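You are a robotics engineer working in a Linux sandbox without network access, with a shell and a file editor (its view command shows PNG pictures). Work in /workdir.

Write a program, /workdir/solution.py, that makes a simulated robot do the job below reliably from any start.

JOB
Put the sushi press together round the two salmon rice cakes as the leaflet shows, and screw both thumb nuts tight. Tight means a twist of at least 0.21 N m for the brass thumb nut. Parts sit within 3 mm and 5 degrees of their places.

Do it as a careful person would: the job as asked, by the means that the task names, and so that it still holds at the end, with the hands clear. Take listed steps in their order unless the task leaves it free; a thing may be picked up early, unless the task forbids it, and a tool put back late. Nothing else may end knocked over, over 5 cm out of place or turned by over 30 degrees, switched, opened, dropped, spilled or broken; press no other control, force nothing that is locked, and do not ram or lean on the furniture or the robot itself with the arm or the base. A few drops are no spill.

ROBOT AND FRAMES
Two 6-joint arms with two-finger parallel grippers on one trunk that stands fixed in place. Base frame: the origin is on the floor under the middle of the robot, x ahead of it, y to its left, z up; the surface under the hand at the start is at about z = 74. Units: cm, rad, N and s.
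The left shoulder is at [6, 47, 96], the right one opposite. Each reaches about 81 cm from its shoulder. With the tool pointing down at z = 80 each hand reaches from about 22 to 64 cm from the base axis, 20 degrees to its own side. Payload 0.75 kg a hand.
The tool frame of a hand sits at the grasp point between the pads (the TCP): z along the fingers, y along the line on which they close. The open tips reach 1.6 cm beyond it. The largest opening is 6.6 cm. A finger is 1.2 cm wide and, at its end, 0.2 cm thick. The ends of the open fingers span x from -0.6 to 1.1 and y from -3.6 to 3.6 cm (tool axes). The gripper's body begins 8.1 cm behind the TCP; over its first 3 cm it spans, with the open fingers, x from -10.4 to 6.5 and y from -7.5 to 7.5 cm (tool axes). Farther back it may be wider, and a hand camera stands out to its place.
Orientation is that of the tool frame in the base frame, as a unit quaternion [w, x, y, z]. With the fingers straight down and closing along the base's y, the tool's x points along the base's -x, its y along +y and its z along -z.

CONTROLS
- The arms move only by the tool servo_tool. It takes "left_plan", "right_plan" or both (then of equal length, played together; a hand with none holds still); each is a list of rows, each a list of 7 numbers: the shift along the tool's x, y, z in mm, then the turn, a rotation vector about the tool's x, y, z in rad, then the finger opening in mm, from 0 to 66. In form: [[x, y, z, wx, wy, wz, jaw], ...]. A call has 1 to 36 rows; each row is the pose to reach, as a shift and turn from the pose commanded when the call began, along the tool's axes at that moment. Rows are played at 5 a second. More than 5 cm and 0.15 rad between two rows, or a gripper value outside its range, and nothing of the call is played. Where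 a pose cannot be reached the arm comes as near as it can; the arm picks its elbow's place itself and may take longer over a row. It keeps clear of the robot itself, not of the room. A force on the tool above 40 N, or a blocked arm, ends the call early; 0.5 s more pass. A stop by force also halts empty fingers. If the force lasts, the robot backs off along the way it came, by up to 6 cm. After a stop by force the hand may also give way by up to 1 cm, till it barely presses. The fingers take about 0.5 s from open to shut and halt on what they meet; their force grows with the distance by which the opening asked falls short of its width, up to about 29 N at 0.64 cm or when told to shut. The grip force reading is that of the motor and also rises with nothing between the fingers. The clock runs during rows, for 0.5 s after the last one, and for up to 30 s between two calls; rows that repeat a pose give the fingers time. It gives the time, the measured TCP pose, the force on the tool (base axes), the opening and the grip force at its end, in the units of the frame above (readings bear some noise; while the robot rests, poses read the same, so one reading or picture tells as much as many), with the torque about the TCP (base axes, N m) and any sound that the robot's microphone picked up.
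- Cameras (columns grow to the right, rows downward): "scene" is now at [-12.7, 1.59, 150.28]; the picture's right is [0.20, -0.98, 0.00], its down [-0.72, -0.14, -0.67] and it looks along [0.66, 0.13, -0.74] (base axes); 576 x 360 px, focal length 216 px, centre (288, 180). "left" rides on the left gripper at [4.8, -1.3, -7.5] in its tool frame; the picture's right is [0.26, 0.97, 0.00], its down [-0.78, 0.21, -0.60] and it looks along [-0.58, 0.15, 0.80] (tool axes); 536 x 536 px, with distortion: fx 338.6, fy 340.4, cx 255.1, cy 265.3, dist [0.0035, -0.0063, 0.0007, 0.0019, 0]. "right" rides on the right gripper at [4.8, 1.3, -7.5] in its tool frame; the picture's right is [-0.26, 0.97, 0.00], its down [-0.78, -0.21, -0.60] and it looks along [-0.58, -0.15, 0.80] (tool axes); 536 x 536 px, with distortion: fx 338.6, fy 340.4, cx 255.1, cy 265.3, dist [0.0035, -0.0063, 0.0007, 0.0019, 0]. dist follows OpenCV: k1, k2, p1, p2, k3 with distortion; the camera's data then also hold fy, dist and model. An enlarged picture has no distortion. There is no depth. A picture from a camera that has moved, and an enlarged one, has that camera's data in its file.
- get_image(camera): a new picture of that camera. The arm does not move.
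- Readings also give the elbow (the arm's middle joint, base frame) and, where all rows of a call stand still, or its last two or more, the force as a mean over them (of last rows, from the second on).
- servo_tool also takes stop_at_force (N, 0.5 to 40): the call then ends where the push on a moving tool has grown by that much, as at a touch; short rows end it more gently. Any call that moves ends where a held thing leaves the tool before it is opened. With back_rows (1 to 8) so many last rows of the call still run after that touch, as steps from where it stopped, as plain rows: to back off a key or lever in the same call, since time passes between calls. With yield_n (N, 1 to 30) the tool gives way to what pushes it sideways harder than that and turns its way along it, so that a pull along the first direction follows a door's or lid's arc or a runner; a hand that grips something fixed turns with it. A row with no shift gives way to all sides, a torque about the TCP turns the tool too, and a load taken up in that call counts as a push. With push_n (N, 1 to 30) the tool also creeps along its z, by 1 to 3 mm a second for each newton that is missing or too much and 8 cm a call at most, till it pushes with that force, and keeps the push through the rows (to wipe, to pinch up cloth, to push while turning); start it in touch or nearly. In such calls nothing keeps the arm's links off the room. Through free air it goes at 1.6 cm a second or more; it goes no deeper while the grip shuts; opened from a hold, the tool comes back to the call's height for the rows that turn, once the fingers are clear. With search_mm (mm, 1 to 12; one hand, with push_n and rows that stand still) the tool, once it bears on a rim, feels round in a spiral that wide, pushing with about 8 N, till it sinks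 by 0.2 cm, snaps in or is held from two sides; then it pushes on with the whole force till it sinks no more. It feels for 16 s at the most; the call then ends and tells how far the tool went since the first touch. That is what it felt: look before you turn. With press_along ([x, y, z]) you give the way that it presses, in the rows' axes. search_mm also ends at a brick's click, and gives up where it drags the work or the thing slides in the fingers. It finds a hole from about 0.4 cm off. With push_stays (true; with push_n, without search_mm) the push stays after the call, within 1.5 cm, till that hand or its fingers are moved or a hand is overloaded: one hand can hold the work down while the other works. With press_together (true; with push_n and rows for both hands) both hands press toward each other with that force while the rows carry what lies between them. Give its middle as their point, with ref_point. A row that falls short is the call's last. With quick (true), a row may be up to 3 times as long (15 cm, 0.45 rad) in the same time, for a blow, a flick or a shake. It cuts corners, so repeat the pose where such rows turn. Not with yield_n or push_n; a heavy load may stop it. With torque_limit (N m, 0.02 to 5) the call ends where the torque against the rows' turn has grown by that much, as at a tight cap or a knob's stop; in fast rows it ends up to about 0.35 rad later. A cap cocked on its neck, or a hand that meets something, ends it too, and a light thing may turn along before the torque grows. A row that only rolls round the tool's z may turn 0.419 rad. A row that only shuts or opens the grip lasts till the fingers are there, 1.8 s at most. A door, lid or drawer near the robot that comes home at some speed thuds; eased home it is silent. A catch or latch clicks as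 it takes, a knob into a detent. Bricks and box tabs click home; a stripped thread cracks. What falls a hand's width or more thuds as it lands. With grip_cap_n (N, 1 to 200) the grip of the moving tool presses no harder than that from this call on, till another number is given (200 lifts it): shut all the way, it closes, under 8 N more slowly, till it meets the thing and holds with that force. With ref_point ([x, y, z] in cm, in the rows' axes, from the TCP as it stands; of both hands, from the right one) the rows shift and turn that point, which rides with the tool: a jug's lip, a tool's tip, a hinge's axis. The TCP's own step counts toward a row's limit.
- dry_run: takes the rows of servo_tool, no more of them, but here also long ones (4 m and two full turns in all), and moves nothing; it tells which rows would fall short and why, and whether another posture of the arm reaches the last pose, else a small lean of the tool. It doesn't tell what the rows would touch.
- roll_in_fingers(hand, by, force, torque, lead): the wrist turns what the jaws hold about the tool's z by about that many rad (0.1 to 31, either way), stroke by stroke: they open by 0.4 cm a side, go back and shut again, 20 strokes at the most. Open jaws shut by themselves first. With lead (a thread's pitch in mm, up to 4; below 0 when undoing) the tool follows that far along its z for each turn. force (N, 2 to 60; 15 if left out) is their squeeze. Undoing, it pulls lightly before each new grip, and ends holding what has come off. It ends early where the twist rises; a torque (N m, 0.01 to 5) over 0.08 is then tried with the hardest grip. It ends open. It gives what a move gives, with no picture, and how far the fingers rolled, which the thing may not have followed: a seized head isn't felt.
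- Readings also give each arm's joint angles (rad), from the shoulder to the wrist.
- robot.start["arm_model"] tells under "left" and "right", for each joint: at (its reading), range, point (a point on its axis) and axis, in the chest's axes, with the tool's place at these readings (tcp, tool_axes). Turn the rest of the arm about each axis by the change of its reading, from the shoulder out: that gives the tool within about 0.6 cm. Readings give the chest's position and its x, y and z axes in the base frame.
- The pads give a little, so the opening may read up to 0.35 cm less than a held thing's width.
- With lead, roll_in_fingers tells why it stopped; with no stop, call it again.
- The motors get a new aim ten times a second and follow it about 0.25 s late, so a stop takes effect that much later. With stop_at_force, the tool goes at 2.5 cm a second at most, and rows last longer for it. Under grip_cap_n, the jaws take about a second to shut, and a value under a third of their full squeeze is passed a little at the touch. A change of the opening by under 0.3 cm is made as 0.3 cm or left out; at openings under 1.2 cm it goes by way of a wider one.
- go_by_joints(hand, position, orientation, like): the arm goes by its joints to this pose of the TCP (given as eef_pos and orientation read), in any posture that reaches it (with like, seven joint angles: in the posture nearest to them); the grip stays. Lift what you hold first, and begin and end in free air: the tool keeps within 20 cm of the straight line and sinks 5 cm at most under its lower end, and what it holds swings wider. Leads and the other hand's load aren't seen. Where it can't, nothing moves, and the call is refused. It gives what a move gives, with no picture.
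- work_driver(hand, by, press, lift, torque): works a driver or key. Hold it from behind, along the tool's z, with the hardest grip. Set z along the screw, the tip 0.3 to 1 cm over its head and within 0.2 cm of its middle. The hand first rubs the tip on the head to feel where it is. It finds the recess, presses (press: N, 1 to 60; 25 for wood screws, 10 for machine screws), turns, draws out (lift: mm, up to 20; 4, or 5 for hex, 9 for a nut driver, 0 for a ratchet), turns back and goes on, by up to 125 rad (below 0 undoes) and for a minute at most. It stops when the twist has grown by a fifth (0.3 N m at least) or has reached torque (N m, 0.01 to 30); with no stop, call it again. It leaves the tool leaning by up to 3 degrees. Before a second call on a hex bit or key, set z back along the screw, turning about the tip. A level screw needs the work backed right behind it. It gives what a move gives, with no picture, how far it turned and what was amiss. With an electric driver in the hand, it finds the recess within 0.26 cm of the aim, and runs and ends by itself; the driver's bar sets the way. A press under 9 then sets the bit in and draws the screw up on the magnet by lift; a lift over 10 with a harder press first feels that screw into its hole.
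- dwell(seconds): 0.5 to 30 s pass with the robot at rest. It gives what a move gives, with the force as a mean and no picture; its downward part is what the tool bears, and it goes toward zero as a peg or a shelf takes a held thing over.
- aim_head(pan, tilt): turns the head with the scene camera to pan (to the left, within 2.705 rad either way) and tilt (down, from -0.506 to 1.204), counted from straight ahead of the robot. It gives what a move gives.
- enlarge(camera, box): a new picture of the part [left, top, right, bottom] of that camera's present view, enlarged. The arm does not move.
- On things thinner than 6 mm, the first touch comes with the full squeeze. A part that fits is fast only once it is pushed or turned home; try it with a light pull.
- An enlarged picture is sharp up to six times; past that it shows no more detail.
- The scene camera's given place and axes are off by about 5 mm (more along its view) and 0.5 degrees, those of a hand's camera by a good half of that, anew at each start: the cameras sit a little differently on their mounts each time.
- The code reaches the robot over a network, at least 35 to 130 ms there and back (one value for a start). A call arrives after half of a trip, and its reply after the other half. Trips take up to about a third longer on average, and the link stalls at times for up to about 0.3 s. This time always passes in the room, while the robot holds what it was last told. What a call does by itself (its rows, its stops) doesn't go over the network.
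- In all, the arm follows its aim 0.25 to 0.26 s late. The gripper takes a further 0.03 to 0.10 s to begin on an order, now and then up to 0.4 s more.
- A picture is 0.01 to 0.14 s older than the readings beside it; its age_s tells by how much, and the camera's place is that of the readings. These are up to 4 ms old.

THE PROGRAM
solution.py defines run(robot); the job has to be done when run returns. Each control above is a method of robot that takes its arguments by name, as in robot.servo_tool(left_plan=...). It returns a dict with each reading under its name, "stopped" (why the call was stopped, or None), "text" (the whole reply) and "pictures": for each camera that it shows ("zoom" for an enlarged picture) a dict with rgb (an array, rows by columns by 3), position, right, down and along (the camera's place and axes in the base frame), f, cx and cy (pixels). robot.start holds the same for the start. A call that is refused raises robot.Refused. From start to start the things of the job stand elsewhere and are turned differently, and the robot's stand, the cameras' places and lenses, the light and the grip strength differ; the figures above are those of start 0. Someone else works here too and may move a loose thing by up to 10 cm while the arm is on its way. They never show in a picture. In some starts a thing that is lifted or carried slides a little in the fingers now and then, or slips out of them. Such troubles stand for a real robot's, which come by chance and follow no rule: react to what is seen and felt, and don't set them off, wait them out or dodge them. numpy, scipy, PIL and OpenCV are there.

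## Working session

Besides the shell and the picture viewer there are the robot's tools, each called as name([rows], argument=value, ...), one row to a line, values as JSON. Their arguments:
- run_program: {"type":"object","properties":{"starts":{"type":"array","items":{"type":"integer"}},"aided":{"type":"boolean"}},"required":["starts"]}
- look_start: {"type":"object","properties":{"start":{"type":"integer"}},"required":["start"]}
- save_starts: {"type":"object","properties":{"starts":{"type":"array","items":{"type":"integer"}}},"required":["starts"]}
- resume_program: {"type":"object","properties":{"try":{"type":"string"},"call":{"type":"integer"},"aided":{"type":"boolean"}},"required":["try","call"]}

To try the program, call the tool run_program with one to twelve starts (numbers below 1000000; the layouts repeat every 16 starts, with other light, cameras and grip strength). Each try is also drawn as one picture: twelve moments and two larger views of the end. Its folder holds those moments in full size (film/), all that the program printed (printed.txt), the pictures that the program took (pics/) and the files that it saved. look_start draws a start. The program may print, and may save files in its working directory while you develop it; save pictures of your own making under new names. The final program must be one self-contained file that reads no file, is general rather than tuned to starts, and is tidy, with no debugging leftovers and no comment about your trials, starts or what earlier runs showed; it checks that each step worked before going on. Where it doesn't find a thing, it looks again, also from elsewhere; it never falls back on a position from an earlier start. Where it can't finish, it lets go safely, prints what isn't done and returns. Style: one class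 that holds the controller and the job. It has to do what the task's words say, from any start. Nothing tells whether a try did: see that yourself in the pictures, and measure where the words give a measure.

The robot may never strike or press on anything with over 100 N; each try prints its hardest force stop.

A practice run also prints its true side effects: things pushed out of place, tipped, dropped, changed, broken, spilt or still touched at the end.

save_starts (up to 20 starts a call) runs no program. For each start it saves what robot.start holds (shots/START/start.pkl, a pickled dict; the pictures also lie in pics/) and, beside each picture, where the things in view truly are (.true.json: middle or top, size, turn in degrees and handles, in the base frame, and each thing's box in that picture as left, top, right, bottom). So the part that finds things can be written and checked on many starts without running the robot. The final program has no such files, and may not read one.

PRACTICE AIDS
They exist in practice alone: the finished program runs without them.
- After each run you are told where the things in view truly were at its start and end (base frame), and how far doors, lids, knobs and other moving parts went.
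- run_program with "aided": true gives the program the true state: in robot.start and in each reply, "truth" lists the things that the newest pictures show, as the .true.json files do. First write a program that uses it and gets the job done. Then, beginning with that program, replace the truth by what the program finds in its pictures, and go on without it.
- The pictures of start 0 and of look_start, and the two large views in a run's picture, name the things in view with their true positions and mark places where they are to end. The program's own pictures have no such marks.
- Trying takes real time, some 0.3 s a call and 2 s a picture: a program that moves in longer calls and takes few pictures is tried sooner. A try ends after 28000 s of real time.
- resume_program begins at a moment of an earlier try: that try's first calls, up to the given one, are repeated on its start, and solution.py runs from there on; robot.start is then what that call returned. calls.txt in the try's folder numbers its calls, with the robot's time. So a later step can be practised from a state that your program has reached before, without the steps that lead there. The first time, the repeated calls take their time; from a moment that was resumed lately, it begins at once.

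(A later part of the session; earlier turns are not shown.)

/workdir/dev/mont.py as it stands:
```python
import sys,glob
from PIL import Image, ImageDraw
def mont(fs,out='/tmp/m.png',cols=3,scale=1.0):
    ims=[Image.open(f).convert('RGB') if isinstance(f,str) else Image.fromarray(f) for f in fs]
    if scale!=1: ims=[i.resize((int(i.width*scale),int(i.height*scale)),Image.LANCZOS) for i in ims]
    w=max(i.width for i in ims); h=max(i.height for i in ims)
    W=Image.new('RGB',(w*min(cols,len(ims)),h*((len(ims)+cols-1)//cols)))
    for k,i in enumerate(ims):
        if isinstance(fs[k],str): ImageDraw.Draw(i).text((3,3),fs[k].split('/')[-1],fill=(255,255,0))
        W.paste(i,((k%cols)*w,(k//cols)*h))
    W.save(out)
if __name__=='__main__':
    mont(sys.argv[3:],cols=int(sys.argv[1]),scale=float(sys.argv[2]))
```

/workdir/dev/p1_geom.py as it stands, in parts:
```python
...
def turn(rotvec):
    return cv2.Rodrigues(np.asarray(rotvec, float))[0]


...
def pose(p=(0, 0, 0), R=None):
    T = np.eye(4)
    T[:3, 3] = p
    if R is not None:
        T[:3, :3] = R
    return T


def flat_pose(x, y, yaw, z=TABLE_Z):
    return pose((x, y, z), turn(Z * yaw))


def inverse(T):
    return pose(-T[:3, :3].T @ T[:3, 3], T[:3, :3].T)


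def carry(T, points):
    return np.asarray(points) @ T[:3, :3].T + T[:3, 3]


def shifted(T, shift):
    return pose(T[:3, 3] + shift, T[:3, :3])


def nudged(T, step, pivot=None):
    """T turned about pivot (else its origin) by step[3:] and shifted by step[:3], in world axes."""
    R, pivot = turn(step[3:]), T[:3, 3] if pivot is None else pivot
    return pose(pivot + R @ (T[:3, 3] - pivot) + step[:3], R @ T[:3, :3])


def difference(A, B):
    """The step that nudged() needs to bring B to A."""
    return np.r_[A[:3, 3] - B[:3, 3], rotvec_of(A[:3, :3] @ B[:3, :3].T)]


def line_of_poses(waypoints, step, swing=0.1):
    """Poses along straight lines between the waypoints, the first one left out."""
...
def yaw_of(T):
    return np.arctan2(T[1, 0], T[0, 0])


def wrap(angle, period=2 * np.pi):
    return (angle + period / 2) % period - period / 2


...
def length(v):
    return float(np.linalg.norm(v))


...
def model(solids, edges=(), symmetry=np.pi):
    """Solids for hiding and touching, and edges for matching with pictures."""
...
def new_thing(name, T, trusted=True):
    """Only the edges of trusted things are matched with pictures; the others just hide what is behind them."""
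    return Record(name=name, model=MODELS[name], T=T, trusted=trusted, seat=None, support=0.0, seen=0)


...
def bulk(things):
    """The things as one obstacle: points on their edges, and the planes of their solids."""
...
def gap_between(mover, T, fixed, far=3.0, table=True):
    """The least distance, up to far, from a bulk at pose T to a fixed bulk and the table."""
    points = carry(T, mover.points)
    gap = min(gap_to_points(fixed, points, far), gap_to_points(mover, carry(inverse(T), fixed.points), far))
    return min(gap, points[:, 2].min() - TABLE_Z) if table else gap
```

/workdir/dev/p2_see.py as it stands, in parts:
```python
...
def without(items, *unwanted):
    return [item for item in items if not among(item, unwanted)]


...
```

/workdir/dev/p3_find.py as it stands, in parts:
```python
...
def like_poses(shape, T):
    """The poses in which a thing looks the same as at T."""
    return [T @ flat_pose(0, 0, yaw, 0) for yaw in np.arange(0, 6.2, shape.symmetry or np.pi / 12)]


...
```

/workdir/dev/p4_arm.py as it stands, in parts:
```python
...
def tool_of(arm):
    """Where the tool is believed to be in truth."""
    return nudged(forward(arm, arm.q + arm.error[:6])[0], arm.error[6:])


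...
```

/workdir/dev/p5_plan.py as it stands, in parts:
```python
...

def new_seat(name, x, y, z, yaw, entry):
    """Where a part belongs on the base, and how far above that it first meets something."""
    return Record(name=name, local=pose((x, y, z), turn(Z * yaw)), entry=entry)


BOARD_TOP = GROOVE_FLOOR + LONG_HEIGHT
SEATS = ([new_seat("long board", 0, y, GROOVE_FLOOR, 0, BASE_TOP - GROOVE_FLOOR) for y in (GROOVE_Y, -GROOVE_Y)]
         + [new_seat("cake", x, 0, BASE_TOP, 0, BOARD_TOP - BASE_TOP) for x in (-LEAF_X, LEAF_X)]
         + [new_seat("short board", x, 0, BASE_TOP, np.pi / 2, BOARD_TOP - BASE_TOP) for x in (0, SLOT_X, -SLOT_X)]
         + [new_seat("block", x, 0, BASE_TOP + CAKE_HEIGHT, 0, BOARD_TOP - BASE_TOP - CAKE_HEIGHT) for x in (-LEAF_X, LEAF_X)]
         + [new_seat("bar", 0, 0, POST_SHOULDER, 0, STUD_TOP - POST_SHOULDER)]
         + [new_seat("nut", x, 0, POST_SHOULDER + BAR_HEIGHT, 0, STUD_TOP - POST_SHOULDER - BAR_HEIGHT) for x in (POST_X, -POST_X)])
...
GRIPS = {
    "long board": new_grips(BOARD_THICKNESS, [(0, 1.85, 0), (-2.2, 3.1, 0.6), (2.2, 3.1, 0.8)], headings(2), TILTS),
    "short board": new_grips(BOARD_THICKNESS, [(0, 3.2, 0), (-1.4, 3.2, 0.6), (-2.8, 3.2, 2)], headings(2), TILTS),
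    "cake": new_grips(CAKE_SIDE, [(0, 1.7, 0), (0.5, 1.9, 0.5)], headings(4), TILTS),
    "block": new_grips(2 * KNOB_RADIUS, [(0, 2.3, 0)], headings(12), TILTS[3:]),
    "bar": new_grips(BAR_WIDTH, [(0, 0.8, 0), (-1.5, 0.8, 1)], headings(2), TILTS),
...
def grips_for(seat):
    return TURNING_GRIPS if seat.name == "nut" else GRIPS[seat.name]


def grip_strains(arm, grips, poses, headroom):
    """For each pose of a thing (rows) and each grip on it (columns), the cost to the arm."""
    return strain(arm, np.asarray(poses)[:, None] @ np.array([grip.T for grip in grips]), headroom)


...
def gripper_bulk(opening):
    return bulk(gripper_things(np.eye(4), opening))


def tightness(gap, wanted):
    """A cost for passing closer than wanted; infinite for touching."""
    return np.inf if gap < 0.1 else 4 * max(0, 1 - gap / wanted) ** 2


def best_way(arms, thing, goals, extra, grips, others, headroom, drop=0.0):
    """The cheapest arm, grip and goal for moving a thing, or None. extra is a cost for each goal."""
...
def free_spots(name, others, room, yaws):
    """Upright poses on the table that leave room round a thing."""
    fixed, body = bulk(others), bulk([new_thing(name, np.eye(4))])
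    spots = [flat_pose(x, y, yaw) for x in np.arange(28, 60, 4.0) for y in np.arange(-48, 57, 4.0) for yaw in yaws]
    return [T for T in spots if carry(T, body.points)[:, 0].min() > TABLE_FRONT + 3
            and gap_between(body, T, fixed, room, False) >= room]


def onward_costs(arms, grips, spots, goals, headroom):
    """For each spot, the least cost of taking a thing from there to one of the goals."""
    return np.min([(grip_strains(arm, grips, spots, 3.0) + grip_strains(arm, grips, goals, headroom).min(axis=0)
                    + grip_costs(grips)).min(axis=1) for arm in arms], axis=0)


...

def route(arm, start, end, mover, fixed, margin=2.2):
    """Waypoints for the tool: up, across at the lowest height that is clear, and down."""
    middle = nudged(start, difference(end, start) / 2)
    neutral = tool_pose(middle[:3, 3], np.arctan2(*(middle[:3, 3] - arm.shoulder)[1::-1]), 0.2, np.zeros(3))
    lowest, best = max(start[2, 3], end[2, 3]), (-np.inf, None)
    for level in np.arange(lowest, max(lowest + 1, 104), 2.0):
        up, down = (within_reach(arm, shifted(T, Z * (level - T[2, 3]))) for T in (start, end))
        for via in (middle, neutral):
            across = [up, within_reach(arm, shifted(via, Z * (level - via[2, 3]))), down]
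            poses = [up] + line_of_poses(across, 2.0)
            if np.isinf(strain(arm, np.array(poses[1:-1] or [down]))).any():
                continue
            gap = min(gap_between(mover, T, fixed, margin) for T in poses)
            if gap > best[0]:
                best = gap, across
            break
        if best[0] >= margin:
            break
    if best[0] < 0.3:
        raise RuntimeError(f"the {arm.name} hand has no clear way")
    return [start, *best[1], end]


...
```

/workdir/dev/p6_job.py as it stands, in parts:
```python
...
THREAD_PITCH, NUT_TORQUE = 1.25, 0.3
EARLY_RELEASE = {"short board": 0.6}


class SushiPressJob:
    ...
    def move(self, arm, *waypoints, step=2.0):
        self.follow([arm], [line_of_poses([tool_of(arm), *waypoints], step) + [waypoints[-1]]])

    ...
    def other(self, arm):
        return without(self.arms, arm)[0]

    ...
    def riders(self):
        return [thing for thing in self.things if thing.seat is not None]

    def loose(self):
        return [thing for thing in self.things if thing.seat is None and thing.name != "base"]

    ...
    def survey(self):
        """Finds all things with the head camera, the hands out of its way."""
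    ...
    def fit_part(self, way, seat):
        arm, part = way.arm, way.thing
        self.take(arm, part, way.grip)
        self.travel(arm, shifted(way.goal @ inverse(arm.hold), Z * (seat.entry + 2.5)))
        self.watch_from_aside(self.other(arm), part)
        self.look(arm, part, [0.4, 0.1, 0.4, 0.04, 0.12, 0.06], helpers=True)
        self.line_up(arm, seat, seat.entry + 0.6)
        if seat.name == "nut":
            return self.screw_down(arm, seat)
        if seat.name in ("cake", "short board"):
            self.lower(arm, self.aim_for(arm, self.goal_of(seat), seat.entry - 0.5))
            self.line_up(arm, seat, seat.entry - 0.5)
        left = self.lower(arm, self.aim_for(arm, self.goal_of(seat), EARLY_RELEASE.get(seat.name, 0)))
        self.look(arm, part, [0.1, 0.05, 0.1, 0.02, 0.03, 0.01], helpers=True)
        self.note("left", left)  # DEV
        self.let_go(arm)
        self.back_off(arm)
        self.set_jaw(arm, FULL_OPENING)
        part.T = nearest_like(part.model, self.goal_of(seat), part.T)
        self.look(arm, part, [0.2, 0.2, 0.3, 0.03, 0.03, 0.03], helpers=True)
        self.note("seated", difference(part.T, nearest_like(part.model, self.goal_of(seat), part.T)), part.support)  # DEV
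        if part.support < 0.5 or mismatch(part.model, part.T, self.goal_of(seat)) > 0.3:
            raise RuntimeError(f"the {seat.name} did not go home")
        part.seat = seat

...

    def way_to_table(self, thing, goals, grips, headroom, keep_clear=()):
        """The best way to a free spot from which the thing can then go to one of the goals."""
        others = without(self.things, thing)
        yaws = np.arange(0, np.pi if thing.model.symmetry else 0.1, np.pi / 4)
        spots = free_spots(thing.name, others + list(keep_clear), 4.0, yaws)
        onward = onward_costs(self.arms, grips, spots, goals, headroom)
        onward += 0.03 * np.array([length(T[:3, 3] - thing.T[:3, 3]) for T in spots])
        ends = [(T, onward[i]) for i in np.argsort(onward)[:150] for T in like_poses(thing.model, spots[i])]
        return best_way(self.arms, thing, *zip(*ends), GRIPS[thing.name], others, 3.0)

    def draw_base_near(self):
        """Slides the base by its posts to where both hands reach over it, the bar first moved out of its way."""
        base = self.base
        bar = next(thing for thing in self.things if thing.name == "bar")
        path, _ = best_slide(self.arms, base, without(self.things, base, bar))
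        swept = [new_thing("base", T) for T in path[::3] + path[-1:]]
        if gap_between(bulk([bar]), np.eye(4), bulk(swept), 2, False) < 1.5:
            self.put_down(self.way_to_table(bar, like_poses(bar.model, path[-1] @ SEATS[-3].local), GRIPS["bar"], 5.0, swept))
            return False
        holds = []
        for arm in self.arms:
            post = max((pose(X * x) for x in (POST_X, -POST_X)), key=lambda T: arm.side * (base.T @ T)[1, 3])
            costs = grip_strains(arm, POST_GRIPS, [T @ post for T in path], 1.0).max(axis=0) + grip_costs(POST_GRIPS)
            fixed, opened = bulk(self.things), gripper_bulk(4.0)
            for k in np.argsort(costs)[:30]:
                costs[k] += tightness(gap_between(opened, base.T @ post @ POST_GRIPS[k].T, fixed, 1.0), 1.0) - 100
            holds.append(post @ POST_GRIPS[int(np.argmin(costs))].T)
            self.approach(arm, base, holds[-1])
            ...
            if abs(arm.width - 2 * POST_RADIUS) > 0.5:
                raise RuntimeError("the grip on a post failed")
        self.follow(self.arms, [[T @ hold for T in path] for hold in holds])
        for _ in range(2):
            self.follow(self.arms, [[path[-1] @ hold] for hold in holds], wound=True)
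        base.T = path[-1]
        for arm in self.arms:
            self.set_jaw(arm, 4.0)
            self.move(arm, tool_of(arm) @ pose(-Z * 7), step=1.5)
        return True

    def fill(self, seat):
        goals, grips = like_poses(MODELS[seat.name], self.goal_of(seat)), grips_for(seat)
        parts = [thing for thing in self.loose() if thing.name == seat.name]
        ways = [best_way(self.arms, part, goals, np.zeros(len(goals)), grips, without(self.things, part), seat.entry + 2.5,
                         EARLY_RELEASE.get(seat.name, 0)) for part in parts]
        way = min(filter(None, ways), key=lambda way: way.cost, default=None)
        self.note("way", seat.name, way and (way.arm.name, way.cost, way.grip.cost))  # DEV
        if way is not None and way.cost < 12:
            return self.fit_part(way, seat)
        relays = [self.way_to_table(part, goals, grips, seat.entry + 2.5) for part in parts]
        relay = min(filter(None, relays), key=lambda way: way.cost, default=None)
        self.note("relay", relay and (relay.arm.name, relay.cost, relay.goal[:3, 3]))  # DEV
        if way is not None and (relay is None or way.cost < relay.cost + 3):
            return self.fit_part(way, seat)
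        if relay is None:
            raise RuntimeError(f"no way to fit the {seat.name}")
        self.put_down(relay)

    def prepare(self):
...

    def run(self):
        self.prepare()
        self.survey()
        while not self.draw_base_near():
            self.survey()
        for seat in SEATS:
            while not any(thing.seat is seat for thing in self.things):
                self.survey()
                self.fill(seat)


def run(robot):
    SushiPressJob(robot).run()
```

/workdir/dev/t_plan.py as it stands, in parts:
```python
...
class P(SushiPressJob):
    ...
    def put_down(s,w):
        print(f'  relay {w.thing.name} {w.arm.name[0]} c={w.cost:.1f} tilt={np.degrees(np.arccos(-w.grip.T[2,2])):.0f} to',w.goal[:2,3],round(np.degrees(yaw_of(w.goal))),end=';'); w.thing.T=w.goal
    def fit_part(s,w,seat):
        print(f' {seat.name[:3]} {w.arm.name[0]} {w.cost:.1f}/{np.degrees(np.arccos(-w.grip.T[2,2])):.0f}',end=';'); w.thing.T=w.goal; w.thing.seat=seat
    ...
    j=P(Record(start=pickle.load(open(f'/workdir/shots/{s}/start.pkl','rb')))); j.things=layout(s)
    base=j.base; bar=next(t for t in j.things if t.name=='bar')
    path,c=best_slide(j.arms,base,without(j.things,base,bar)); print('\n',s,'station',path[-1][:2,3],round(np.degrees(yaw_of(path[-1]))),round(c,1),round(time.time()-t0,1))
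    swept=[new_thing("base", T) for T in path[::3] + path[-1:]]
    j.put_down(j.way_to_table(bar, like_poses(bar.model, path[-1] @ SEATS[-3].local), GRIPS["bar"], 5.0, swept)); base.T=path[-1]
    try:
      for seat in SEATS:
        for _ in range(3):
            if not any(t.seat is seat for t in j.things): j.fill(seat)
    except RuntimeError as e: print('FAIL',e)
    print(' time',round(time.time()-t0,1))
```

View /tmp/m.png

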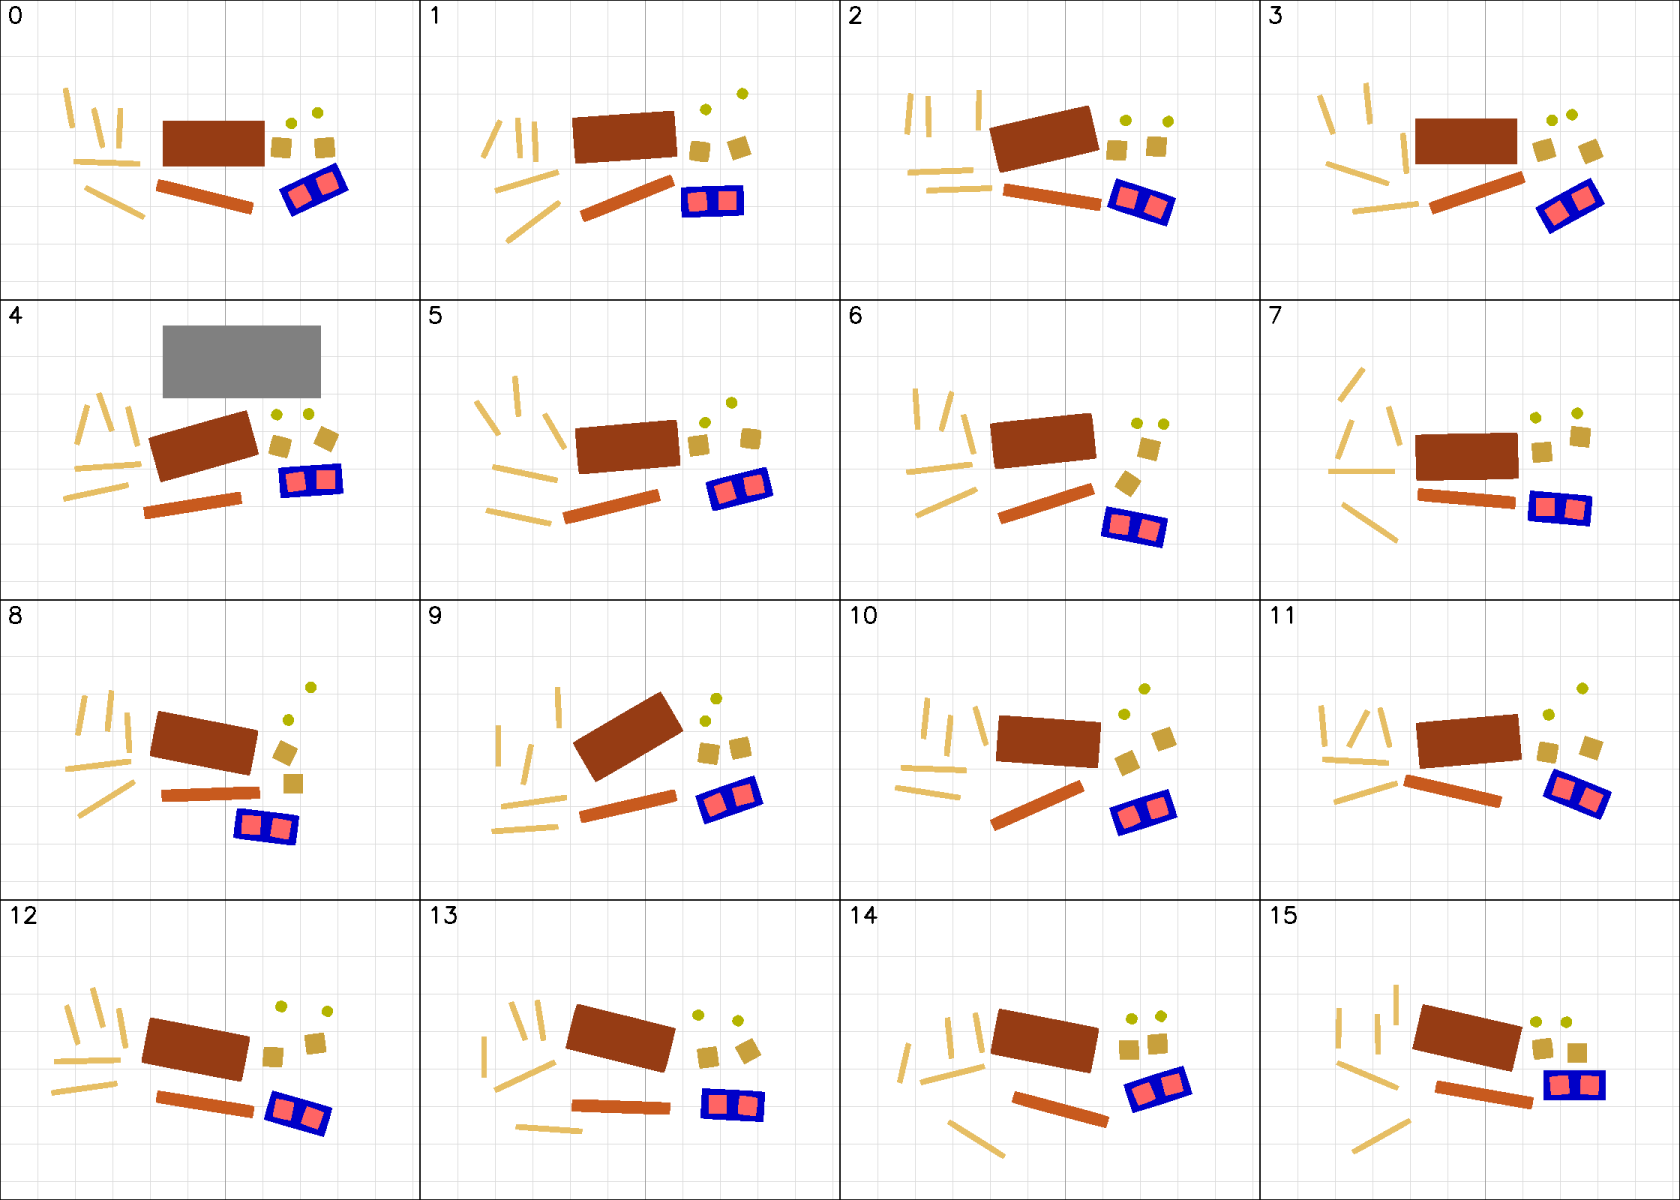

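```bash
cd /workdir/dev; export OMP_NUM_THREADS=1 OPENBLAS_NUM_THREADS=1; cp p5_plan.py old/p5_v1.py; cp p6_job.py old/p6_v1.py
python3 - <<'EOF'
import re
s=open('p5_plan.py').read()
s=s.replace('''def new_seat(name, x, y, z, yaw, entry):
    """Where a part belongs on the base, and how far above that it first meets something."""
    return Record(name=name, local=pose((x, y, z), turn(Z * yaw)), entry=entry)
''','''def new_seat(name, x, y, z, yaw, entry, drop=0.0):
    """Where a part belongs on the base, how far above that it first meets something, and where it is let go."""
    return Record(name=name, local=pose((x, y, z), turn(Z * yaw)), entry=entry, drop=drop, costs=None)
''')
s=s.replace('np.pi / 2, BOARD_TOP - BASE_TOP) for x in (0, SLOT_X','np.pi / 2, BOARD_TOP - BASE_TOP, 0.6) for x in (0, SLOT_X')
a=s.index('def onward_costs'); b=s.index('def route')
s=s[:a]+'''def seat_costs(seat):
    """The cost of each grip (columns) in each of a seat's like poses (rows), with the earlier parts in place."""
    if seat.costs is None:
        earlier = SEATS[:[other is seat for other in SEATS].index(True)]
        fixed = bulk([new_thing("base", np.eye(4))] + [new_thing(other.name, other.local) for other in earlier])
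        grips = grips_for(seat)
        eased = gripper_bulk(grips[0].width + 0.5)
        seat.costs = np.array([[grip.cost + tightness(gap_between(eased, shifted(T @ grip.T, Z * seat.drop), fixed, 0.7, False), 0.7)
                                for grip in grips] for T in like_poses(MODELS[seat.name], seat.local)])
    return seat.costs


def onward_costs(arms, seat, station, spots):
    """For each spot, the least cost of taking a part from there to its seat, with the base at the station."""
    grips, goals = grips_for(seat), like_poses(MODELS[seat.name], station @ seat.local)
    return np.min([(grip_strains(arm, grips, spots, 3.0)
                    + (grip_strains(arm, grips, goals, seat.entry + 2.5) + seat_costs(seat)).min(axis=0)).min(axis=1)
                   for arm in arms], axis=0)


def station_costs(arms, stations, seats, parts):
    """How hard it is to fill the seats with the base at each of these poses. The next seat counts most."""
    total = 0
    for seat in seats:
        usable = np.flatnonzero(np.isfinite(seat_costs(seat)[0]))
        grips, side = [grips_for(seat)[k] for k in usable], sum(part.T[1, 3] for part in parts if part.name == seat.name)
        handover = {"cake": 30, "bar": 0, "nut": 0}.get(seat.name, 5)
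        costs = [(grip_strains(arm, grips, stations @ seat.local, seat.entry + 2.5) + seat_costs(seat)[0, usable]).min(axis=1)
                 + handover * (side * arm.side < 0) for arm in arms]
        total = total + np.minimum(np.min(costs, axis=0), 100 if seat is seats[0] else 18)
    return total


def plate_gaps(path, thing):
    """How near the base's plate is to a thing at each pose of a path."""
    local = (carry(thing.T, thing.model.skin) - path[:, None, :3, 3]) @ path[:, :3, :3]
    return np.max(np.abs(local[..., :2]) - MODELS["base"].high[:2], axis=2).min(axis=1)


def slide_to(start, station, others):
    """The cheapest way to slide the base to the station: its path, and the parts that have to be moved first."""
    whole, slides = difference(station, start), []
    for across, swing in ((0.5, 0.5), (0, 0), (1, 1), (1, 0), (0, 1)):
        path = np.array([start] + line_of_poses([start, nudged(start, whole * [0.5, across, 0, 0, 0, swing]), station], 1.0, 0.05))
        gaps = [plate_gaps(path, thing) for thing in others]
        blockers = [thing for thing, gap in zip(others, gaps) if gap[-1] < 1.8 or gap.min() < min(1.2, gap[0] - 0.3)]
        cost = sum(np.inf if thing.name in ("cake", "platter", "leaflet") else 6 for thing in blockers)
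        slides.append(Record(path=list(path), blockers=blockers, cost=cost))
    return min(slides, key=lambda slide: slide.cost)


def best_slide(arms, base, seats, others):
    """The slide to a station where the hands reach the seats so much better that it is worth it, or None."""
    square = yaw_of(base.T) - wrap(yaw_of(base.T) + np.pi / 2, np.pi)
    stations = np.array([flat_pose(x, y, square + lean) for x in np.arange(32, 50, 2.0) for y in np.arange(-8, 15, 1.0)
                         for lean in np.arange(-0.6, 0.7, 0.2)])
    costs = station_costs(arms, stations, seats, others) + 0.1 * np.linalg.norm(stations[:, :2, 3] - base.T[:2, 3], axis=1)
    least, best = station_costs(arms, base.T[None], seats, others)[0] - 12, None
    immovable = [thing for thing in others if thing.name in ("platter", "leaflet")]
    for i in np.argsort(costs):
        if costs[i] >= least:
            break
        if (carry(stations[i], base.model.skin)[:, 0].min() > TABLE_FRONT + 2.5
                and all(plate_gaps(stations[i][None], thing)[0] > 1.8 for thing in immovable)):
            slide = slide_to(base.T, stations[i], others)
            if costs[i] + slide.cost < least:
                least, best = costs[i] + slide.cost, slide
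    return best


'''+s[b:]
open('p5_plan.py','w').write(s)
s=open('p6_job.py').read()
s=s.replace('EARLY_RELEASE = {"short board": 0.6}\n','').replace('EARLY_RELEASE.get(seat.name, 0)','seat.drop')
a=s.index('    def way_to_table'); b=s.index('        holds = []')
s=s[:a]+'''    def open_seats(self):
        return without(SEATS, *(thing.seat for thing in self.riders()))

    def way_to_table(self, thing, station, keep_clear=()):
        """The best way to a free spot from which the thing can then go to its seat, or None."""
        others, seat = without(self.things, thing), next(seat for seat in self.open_seats() if seat.name == thing.name)
        spots = free_spots(thing.name, others + list(keep_clear), 4.0, np.arange(0, thing.model.symmetry or 0.1, np.pi / 4))
        onward = onward_costs(self.arms, seat, station, spots)
        onward += 0.03 * np.array([length(T[:3, 3] - thing.T[:3, 3]) for T in spots])
        ends = [(T, onward[i]) for i in np.argsort(onward)[:200] for T in like_poses(thing.model, spots[i])]
        return best_way(self.arms, thing, *zip(*ends), GRIPS[thing.name], others, 3.0)

    def slide_base(self, path):
        """Slides the base along the path, each hand holding one post."""
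        base = self.base
'''+s[b:]
s=s.replace('''            self.move(arm, tool_of(arm) @ pose(-Z * 7), step=1.5)
        return True
''','''            self.move(arm, tool_of(arm) @ pose(-Z * 7), step=1.5)
''')
s=s.replace("self.way_to_table(part, goals, grips, seat.entry + 2.5)","self.way_to_table(part, self.base.T)")
a=s.index('    def run(self):'); b=s.index('def run(robot)')
s=s[:a]+'''    def next_step(self):
        seats = self.open_seats()
        slide = best_slide(self.arms, self.base, seats, self.loose())
        if slide is None:
            self.fill(seats[0])
        elif slide.blockers:
            swept = [new_thing("base", T) for T in slide.path[::3] + slide.path[-1:]]
            self.put_down(self.way_to_table(slide.blockers[0], slide.path[-1], swept))
        else:
            self.slide_base(slide.path)

    def run(self):
        self.prepare()
        while self.open_seats():
            self.survey()
            self.next_step()


'''+s[b:]
open('p6_job.py','w').write(s)
s=open('t_plan.py').read()
a=s.index('    base=j.base;')
s=s[:a]+'''    print('\\n',s,end=' ')
    try:
      for _ in range(24):
        if j.open_seats(): j.next_step()
    except RuntimeError as e: print('FAIL',e)
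    print(' time',round(time.time()-t0,1))
'''
s=s.replace('''    def fit_part(s''','''    def slide_base(s,path):
        print(' SLIDE',path[-1][:2,3],round(np.degrees(yaw_of(path[-1]))),end=';')
        for t in s.riders(): t.T=path[-1]@inverse(s.base.T)@t.T
        s.base.T=path[-1]
    def fit_part(s''')
open('t_plan.py','w').write(s)
EOF
sed -i 's/draw_base_near/slide_base/' devjob.py
(python3 t_plan.py 0 1 2 3 4 5 6 7 > /tmp/a.txt 2>&1 & python3 t_plan.py 8 9 10 11 12 13 14 15 > /tmp/b.txt 2>&1; wait); cat /tmp/a.txt /tmp/b.txt
```

```text
 0   relay bar l c=1.7 tilt=6 to [48. 48.] 0; SLIDE [32.  2.] -90; lon l 0.7/6; lon l 0.7/0; cak r 2.5/11; cak r 1.0/0; sho l 1.6/6; sho l 3.1/17; sho l 2.7/17; blo r 0.5/17; blo r 0.1/6; bar l 0.1/6;  relay nut r c=2.2 tilt=23 to [ 56. -36.] 75; nut r 0.7/0;  relay nut r c=4.1 tilt=29 to [44.  4.] 150; nut l 2.3/0; time 8.8

 1   relay bar l c=1.6 tilt=6 to [48. 52.] 0; SLIDE [34.  6.] -79; lon l 0.0/0; lon l 0.1/0; cak r 4.8/23; cak r 2.1/11; sho l 0.9/0; sho l 2.1/6; sho l 1.1/0; blo r 1.2/23; blo r 0.5/17; bar l 0.0/0;  relay nut r c=4.0 tilt=29 to [ 56. -28.] 135; nut r 0.8/0;  relay nut r c=7.8 tilt=34 to [48.  8.] 135; nut l 2.2/0; time 7.4

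 2   relay bar l c=2.0 tilt=11 to [52. 52.] 0; SLIDE [32.  4.] -90; lon l 0.2/0; lon l 0.3/0; cak r 3.8/17; cak r 1.4/6; sho l 2.1/11; sho l 2.5/17; sho l 4.6/23; blo r 0.8/23; blo r 0.1/6; bar l 0.0/0;  relay nut r c=1.2 tilt=17 to [ 56. -28.] 120; nut r 0.7/0;  relay nut r c=4.3 tilt=29 to [44.  4.] 150; nut l 2.3/0; time 7.5

 3   relay bar l c=2.1 tilt=11 to [52. 52.] 0; SLIDE [32.  2.] -90; lon l 0.2/6; lon l 0.7/0; cak r 2.6/11; cak r 1.0/0; sho l 1.2/0; sho l 3.2/17; sho l 4.1/23; blo r 0.5/17; blo r 0.4/11; bar l 0.1/6;  relay nut r c=2.0 tilt=23 to [ 56. -28.] 45; nut r 0.7/0;  relay nut r c=4.2 tilt=29 to [44.  4.] 165; nut l 2.3/0; time 7.6

 4   relay bar l c=1.4 tilt=0 to [48. 52.] 0; SLIDE [32.  2.] -90; lon l 0.3/0; lon l 0.2/0; cak r 2.5/17; cak r 1.0/0; sho l 1.5/6; sho l 3.6/17; sho l 3.3/17; blo r 0.5/17; blo r 0.5/17; bar l 0.1/6;  relay nut r c=2.5 tilt=23 to [ 56. -36.] 105; nut r 0.7/0;  relay nut r c=4.8 tilt=34 to [44.  8.] 105; nut l 0.9/0; time 8.3

 5   relay bar l c=1.3 tilt=0 to [44. 48.] 0; SLIDE [32.  2.] -90; lon l 0.6/0; lon l 0.5/0; cak r 2.6/11; cak r 1.0/0; sho l 2.1/11; sho l 3.9/17; sho l 4.7/23; blo r 0.5/17; blo r 0.6/17; bar l 0.1/6;  relay nut r c=2.4 tilt=29 to [ 56. -28.] 135; nut r 0.7/0;  relay nut r c=4.8 tilt=34 to [44.  8.] 135; nut l 0.9/0; time 8.0

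 6   relay bar l c=1.4 tilt=6 to [48. 48.] 0; SLIDE [32.  6.] -90; lon l 0.1/0; lon l 0.2/0; cak r 8.0/29; cak r 2.0/6; sho l 1.9/11; sho l 2.6/17; sho l 2.9/17; blo r 1.1/23; blo r 0.2/11; bar l 0.0/0;  relay nut r c=1.2 tilt=17 to [ 56. -28.] 105; nut r 0.7/0;  relay nut r c=4.1 tilt=29 to [44.  4.] 120; nut l 2.3/0; time 7.6

 7   relay bar l c=1.6 tilt=6 to [48. 48.] 0; SLIDE [32.  4.] -90; lon l 0.3/0; lon l 0.6/0; cak r 4.0/17; cak r 1.4/6; sho l 0.8/0; sho l 3.1/17; sho l 7.4/23; blo r 0.8/17; blo r 0.2/11; bar l 0.0/0;  relay nut r c=1.9 tilt=23 to [ 56. -28.] 75; nut r 0.7/0;  relay nut r c=4.5 tilt=34 to [44.  8.] 150; nut l 0.9/0; time 7.3

 8   relay bar l c=2.5 tilt=11 to [56. 52.] 0; SLIDE [44.  4.] -56; lon l 0.6/11; lon l 0.7/11; cak l 3.0/17; cak r 4.3/17; SLIDE [32. 14.] -90; sho l 1.8/11; sho l 2.1/11; sho l 3.0/17; blo r 5.4/34; blo r 2.2/23; bar l 0.0/0;  relay nut r c=3.9 tilt=34 to [44.  8.] 165; nut l 0.9/0;  relay nut r c=5.8 tilt=40 to [44.  8.] 120; nut l 0.9/0; time 8.6

 9   relay bar l c=1.4 tilt=6 to [48. 48.] 0; SLIDE [32.  2.] -90; lon l 0.2/0; lon l 0.1/0; cak r 2.6/11; cak r 1.0/0; sho l 0.8/0; sho l 3.0/11; sho l 5.2/23; blo r 0.5/17; blo r 0.1/6; bar l 0.1/6;  relay nut r c=2.5 tilt=29 to [ 56. -28.] 150; nut r 0.7/0;  relay nut r c=5.6 tilt=34 to [44.  8.] 120; nut l 0.9/0; time 7.7

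 10   relay bar l c=1.3 tilt=0 to [40. 52.] 0; SLIDE [32.  4.] -90; lon l 0.4/0; lon l 0.5/0; cak r 4.5/17; cak r 1.3/6; sho l 1.2/6; sho l 2.3/11; sho l 3.3/17; blo r 0.8/17; blo r 0.1/6; bar l 0.0/0;  relay nut r c=3.3 tilt=29 to [ 56. -28.] 120; nut r 0.7/0;  relay nut r c=6.5 tilt=40 to [44.  8.] 150; nut l 0.9/0; time 7.5

 11   relay bar l c=1.6 tilt=6 to [48. 52.] 0; SLIDE [32.  2.] -90; lon l 0.2/6; lon l 0.9/6; cak r 2.5/17; cak r 1.0/0; sho l 1.3/6; sho l 3.0/11; sho l 2.3/11; blo r 0.5/17; blo r 0.1/6; bar l 0.1/6;  relay nut r c=2.9 tilt=29 to [ 56. -28.] 120; nut r 0.7/0;  relay nut r c=5.8 tilt=34 to [44.  8.] 150; nut l 0.9/0; time 8.2

 12   relay bar l c=1.6 tilt=6 to [48. 52.] 0; SLIDE [32.  5.] -90; lon l 0.2/0; lon l 0.4/0; cak r 5.1/23; cak r 1.6/6; sho l 1.4/6; sho l 2.2/11; sho l 3.5/17; blo r 0.9/23; blo r 0.2/11; bar l 0.0/0;  relay nut r c=1.8 tilt=23 to [ 56. -28.] 45; nut r 0.7/0;  relay nut r c=5.1 tilt=34 to [44.  8.] 105; nut l 0.9/0; time 7.0

 13   relay bar l c=1.5 tilt=0 to [48. 52.] 0; SLIDE [32.  1.] -90; lon l 0.2/6; lon l 0.1/0; cak r 2.0/11; cak r 1.0/0; sho l 1.0/0; sho l 3.8/17; sho l 2.7/17; blo r 0.4/11; blo r 0.2/6; bar l 0.1/6;  relay nut r c=1.5 tilt=23 to [ 56. -28.] 30; nut r 0.7/0;  relay nut r c=4.5 tilt=34 to [44.  8.] 180; nut l 0.9/0; time 7.7

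 14   relay bar r c=2.0 tilt=11 to [ 52. -40.] 180; SLIDE [32.  0.] -90; lon l 0.3/6; lon l 0.4/0; cak r 1.4/11; cak r 1.0/0; sho l 1.2/0; sho l 4.4/17; sho l 2.3/11; blo r 0.3/11; blo r 0.3/11; bar r 0.2/6;  relay nut r c=1.6 tilt=23 to [ 56. -28.] 75; nut r 0.7/0;  relay nut r c=4.2 tilt=29 to [44.  4.] 165; nut l 2.3/0; time 8.5

 15   relay bar r c=2.5 tilt=17 to [ 56. -40.] -135; SLIDE [32.  2.] -90; lon l 0.1/0; lon l 0.6/0; cak r 2.5/17; cak r 1.0/0; sho l 1.2/6; sho l 3.0/11; sho l 5.3/23; blo r 0.5/17; blo r 0.5/17; bar r 0.4/11;  relay nut r c=1.6 tilt=23 to [ 56. -28.] 45; nut r 0.7/0;  relay nut r c=4.4 tilt=34 to [44.  8.] 180; nut l 0.9/0; time 8.2
```

run_program(starts=[0])

```text
start 0: the program ran to its end; ended at 73 s after 53 calls; force stops 0; side effects: none; picture: runs/008_start0/film.png
truly, at the start (base frame, cm): sushi press base middle [56.8, 3.0, 80.3], turned -90.0 degrees; long slotted board middle [41.0, 29.4, 76.4], turned -117.0 degrees; salmon rice cake middle [42.7, -20.0, 76.4], turned -61.0 degrees; pressing block middle [55.6, -15.0, 75.8], turned -94.0 degrees; long slotted board middle [51.6, 31.5, 76.4], turned -92.0 degrees; salmon rice cake middle [46.1, -27.3, 76.4], turned -68.0 degrees; pressing block middle [55.6, -26.6, 75.8], turned -86.0 degrees; short slotted board middle [66.2, 41.6, 76.1], turned 10.0 degrees; short slotted board middle [60.9, 33.8, 76.1], turned 13.0 degrees; short slotted board middle [60.8, 28.1, 76.1], turned -3.0 degrees; clamp bar middle [42.5, 5.4, 74.8], turned -104.0 degrees; brass thumb nut middle [62.1, -17.7, 74.8], turned 89.0 degrees; brass thumb nut middle [64.9, -24.7, 74.8], turned 55.0 degrees; blue oblong platter middle [44.4, -23.7, 74.4], turned -65.0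 degrees
truly, at the end (base frame, cm): sushi press base middle [56.8, 3.0, 80.3], turned -90.0 degrees; long slotted board middle [41.0, 29.4, 76.4], turned -117.0 degrees; salmon rice cake middle [42.7, -20.0, 76.4], turned -61.0 degrees; pressing block middle [55.6, -15.0, 75.8], turned -94.0 degrees; long slotted board middle [51.6, 31.5, 76.4], turned -92.0 degrees; salmon rice cake middle [46.1, -27.3, 76.4], turned -68.0 degrees; pressing block middle [55.6, -26.6, 75.8], turned -86.0 degrees; short slotted board middle [66.2, 41.6, 76.1], turned 10.0 degrees; short slotted board middle [60.9, 33.8, 76.1], turned 13.0 degrees; short slotted board middle [60.8, 28.1, 76.1], turned -3.0 degrees; clamp bar middle [48.7, 50.7, 74.8], turned 0.0 degrees; brass thumb nut middle [62.1, -17.7, 74.8], turned 89.0 degrees; brass thumb nut middle [64.9, -24.7, 74.8], turned 55.0 degrees; blue oblong platter middle [44.4, -23.7, 74.4], turned -65.0 degrees; leaflet middle [81.3, 16.2, 87.3], turned -87.0 degrees
EXC RuntimeError('the base is not where it was')
```

```bash
cd /workdir/runs/008_start0; cut -c1-220 notes.txt; ls ov
```

```text
[10 t=5 w=9/3] survey 15 le0.94 ba0.98 ba1.00 ca1.00 ca1.00 pl0.98 bl0.96 bl0.92 lo0.97 lo0.96 sh0.92 sh0.88 sh0.85 nu0.97 nu0.97 
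[10 t=5 w=11/3] >> put_down 
[10 t=5 w=11/3] >> take left bar 
[11 t=19 w=13/6]    mv left 27 want [ 16.71 -43.02 -17.01] err [-0.01  0.    0.07] [ 0.3 -0.1  0.2] F [ 1.  -1.1  2.2]
[12 t=19 w=14/6] look left hand [0.16 1.46 0.05] [ 1.7 -0.1  0.3] pl0.7
[13 t=21 w=14/7]    mv left 5 want [-0.66 -3.4  -4.96] err [-0.18  0.1  -0.05] [0.2 0.2 0.1] F [-3.6  4.8  1. ]
[14 t=21 w=15/7] look left hand [-0.07  0.03 -0.1 ] [-0.1 -0.1  0.1] 
[16 t=24 w=15/8]    mv left 5 want [ 0.03 -0.32 -3.32] err [ 0.04  0.08 -0.06] [ 0.2  0.4 -0. ] F [-4.   4.4  1.9]
[16 t=24 w=15/8] >> lower left 
[17 t=25 w=15/8]    mv left 1 want [-0.05 -0.13 -0.3 ] err [ 0.05 -0.17  0.11] [-0.3 -0.3 -0.2] F [0.5 0.1 1.3]
[18 t=26 w=16/8]    mv left 1 want [-0.05  0.17 -0.24] err [-0.15  0.   -0.09] [0.1 0.1 0.1] F [0.7 0.3 0.8]
[19 t=26 w=16/8]    mv left 1 want [ 0.15 -0.    0.  ] err [-0.16  0.06 -0.07] [ 0.3  0.3 -0.1] F [-4.4  5.   1.7]
[20 t=27 w=16/8]    mv left 1 want [ 0.16 -0.06  0.06] err [ 0.08  0.02 -0.1 ] [ 0.1 -0.1 -0.2] F [ 1.9 -2.1 -1.3]
[21 t=28 w=16/8]    mv left 1 want [-0.08 -0.02  0.1 ] err [ 0.08  0.02 -0.09] [ 0.1 -0.1 -0.2] F [ 4.  -4.5 -2.4]
[22 t=29 w=16/9]    mv left 1 want [-0.08 -0.02  0.09] err [-0.16  0.14 -0.26] [ 0.1  0.3 -0.1] F [ 5.9 -5.5 -2.6]
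[23 t=30 w=17/9]    mv left 1 want [ 0.16 -0.14  0.26] err [ 0.01  0.17 -0.11] [0.3 0.1 0.6] F [ 0.2 -0.1 -2. ]
[24 t=30 w=17/9]    mv left 1 want [-0.01 -0.17  0.11] err [ 0.06 -0.09  0.17] [-0.1 -0.2 -0.3] F [-0.3  0.7 -2.7]
[25 t=31 w=17/9]    mv left 1 want [-0.06  0.09  0.  ] err [ 0.05 -0.09  0.01] [-0.1  0.   0.1] F [ 4.2 -5.2 -2.2]
[26 t=33 w=17/10] grip left 2.92
[27 t=34 w=18/10] grip left 2.92
[28 t=35 w=18/10]    mv left 3 want [0.  0.  1.5] err [-0.04  0.02 -0.32] [ 0.1  0.1 -0. ] F [ 2.9 -2.9 -3.9]
[29 t=42 w=20/12]    mv left 32 want [ 5.98 45.41  1.33] err [ 0.04  0.03 -0.03] [-0.  0. -0.] F [0.6 0.  1.3]
[30 t=42 w=21/13] look left hand [0. 0. 0.] [0. 0. 0.] part [0.06 0.01 0.09] [-0.1  0.2  0. ] 1.0 122 
[30 t=42 w=21/13] >> lower left  0.4 
[31 t=43 w=21/13]    mv left 1 want [-0.1  -0.04 -0.4 ] err [-0.1   0.03 -0.05] [-0.1  0.2 -0. ] F [0.9 0.3 1.8]
[32 t=44 w=21/13]    mv left 1 want [ 0.1  -0.03 -0.4 ] err [-0.1   0.03 -0.14] [-0.1  0.2  0.1] F [0.5 0.8 1.5]
[33 t=45 w=22/14]    mv left 1 want [ 0.1  -0.03 -0.4 ] err [-0.07  0.01 -0.21] [0.1 0.3 0.2] F [-1.2  0.2  1. ]
[34 t=46 w=22/14]    mv left 1 want [ 0.07 -0.01 -0.4 ] err [ 0.13 -0.22 -0.04] [-0.  -0.3 -0.1] F [1.4 0.7 0.3]
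[35 t=47 w=22/14]    mv left 1 want [-0.13  0.22 -0.4 ] err [-0.08 -0.02 -0.04] [ 0.1  0.1 -0.2] F [-1.   0.1  2.9]
[36 t=48 w=22/15]    mv left 1 want [ 0.08  0.02 -0.4 ] err [ 0.01 -0.01  0.35] [ 0.1 -0.  -0.2] F [-7.6 -1.1 10.5]
[37 t=48 w=23/15]    mv left 1 want [-0.01  0.01 -0.4 ] err [0.17 0.02 0.35] [ 0.1 -0.3 -0.1] F [-9.6 -1.  18.2]
[39 t=52 w=24/16]    mv left 2 want [-0.01 -0.    0.1 ] err [-0.01  0.   -0.05] [-0.1  0.1  0.1] F [ 3.2  0.3 -2.9]
[40 t=53 w=24/16]    mv left 5 want [0. 0. 4.] err [ 0.01  0.04 -0.14] [0.1 0.1 0.2] F [ 0.5 -1.3 -2.3]
[41 t=57 w=25/17]    mv left 17 want [-22.04  -0.03  22.25] err [-0.03  0.02  0.05] [ 0.1 -0.4  0.2] F [2.7 0.6 0.6]
[46 t=59 w=26/18] survey 15 le0.93 ba0.98 ba1.00 ca1.00 ca0.98 pl0.96 bl0.98 bl0.89 lo0.97 lo0.98 sh0.91 sh0.92 sh0.82 nu0.97 nu0.97 []
[46 t=59 w=27/18] >> slide_base 
[47 t=65 w=28/19]    mv left 22 want [ 25.73 -35.15 -13.81] err [-0.04 -0.02 -0.16] [ 0.   0.2 -0.3] F [ 1.2 -0.4  2.9]
[48 t=65 w=28/20] look left hand [ 0.3  -0.15 -0.16] [-0.1  0.2 -0.4] le0.6
[49 t=66 w=29/20]    mv left 4 want [ 2.86 -0.61 -3.71] err [ 0.02  0.05 -0.04] [-0.   0.2 -0. ] F [-3.7  2.2  0.7]
[50 t=66 w=29/20] look left hand [-0.03  0.01 -0.03] [ 0.  -0.1 -0. ] 
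[52 t=73 w=30/22]    mv right 24 want [ 24.66  43.66 -14.01] err [-0.23  0.11 -0.11] [-0.1  0.1  0.2] F [1.  1.  1.7]
[53 t=73 w=31/22] look right hand [ 0.55  0.77 -0.16] [-2.7  0.3  2.5] ba0.5
[53 t=73 w=31/22] EXC Traceback (most recent call last):
  File "/workdir/dev/devjob.py", line 62, in run
    try: (script or Dev.run)(j)
         ~~~~~~~~~~~~~~~~~~~^^^
  File "/workdir/dev/p6_job.py", line 429, in run
    self.next_step()
    ~~~~~~~~~~~~~~^^
  File "/workdir/dev/p6_job.py", line 423, in next_step
    self.slide_base(slide.path)
    ~~~~~~~~~~~~~~~^^^^^^^^^^^^
  File "/workdir/dev/devjob.py", line 57, in f
    s.note('>>',name,*[getattr(x,'name',x if isinstance(x,float) else '') for x in a]); return orig(s,*a,**k)
                                                                                               ~~~~^^^^^^^^^^
  File "/workdir/dev/p6_job.py", line 369, in slide_base
    self.approach(arm, base, holds[-1])
    ~~~~~~~~~~~~~^^^^^^^^^^^^^^^^^^^^^^
  File "/workdir/dev/p6_job.py", line 258, in approach
    raise RuntimeError(f"the {thing.name} is not where it was")
RuntimeError: the base is not where it was

[53 t=73 w=31/22] end
0010_survey.jpg
0012_look.jpg
0014_look.jpg
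0030_look.jpg
0046_survey.jpg
0048_look.jpg
0050_look.jpg
0053_look.jpg
```

View /workdir/runs/008_start0/film.png

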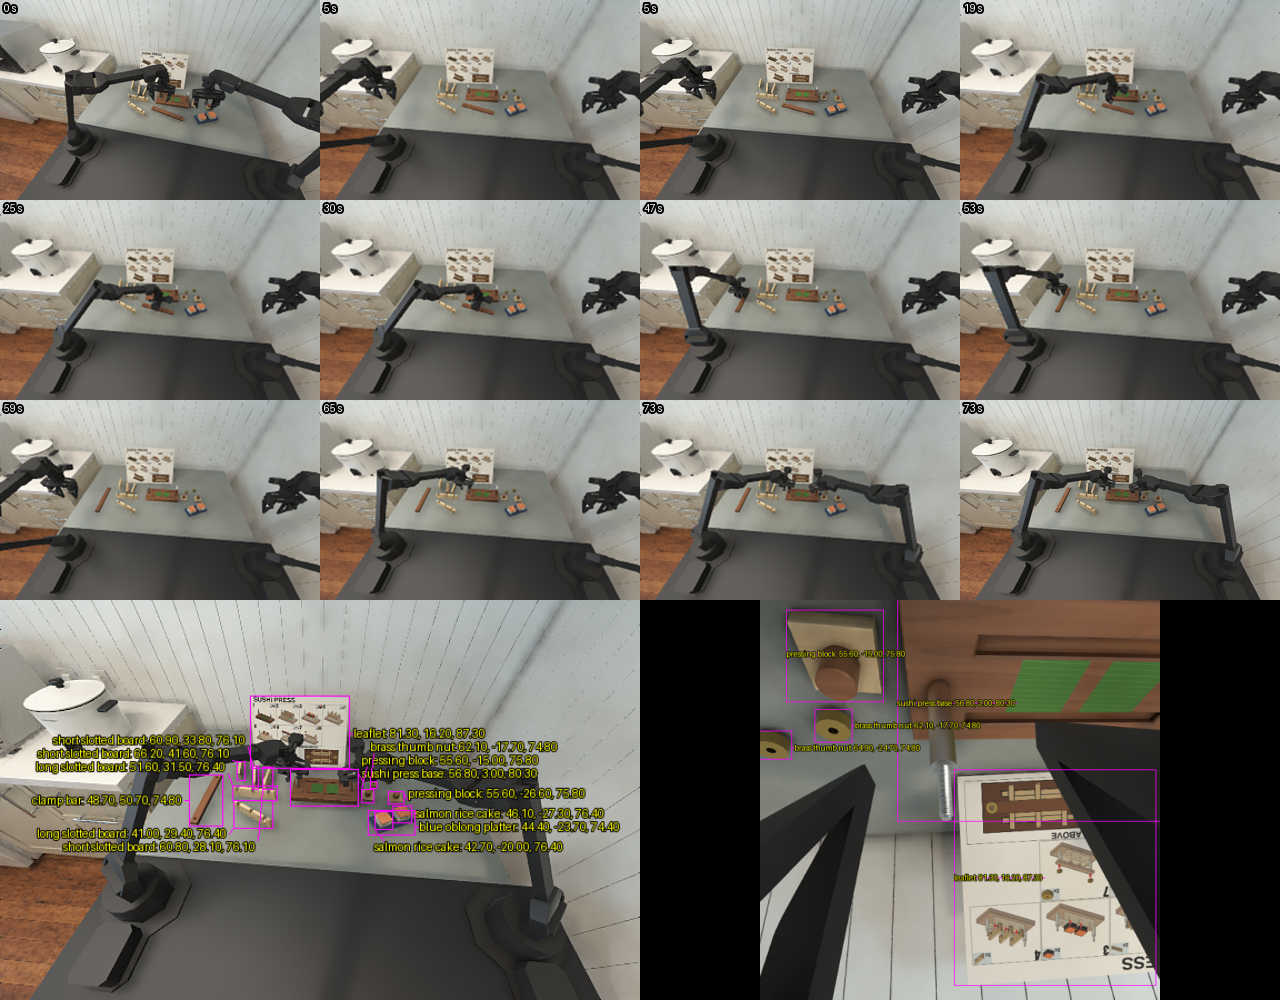

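```bash
cd /workdir/runs/008_start0; python3 ../../dev/mont.py 3 1 ov/0048_look.jpg ov/0050_look.jpg ov/0053_look.jpg
```

```text
(no output)
```

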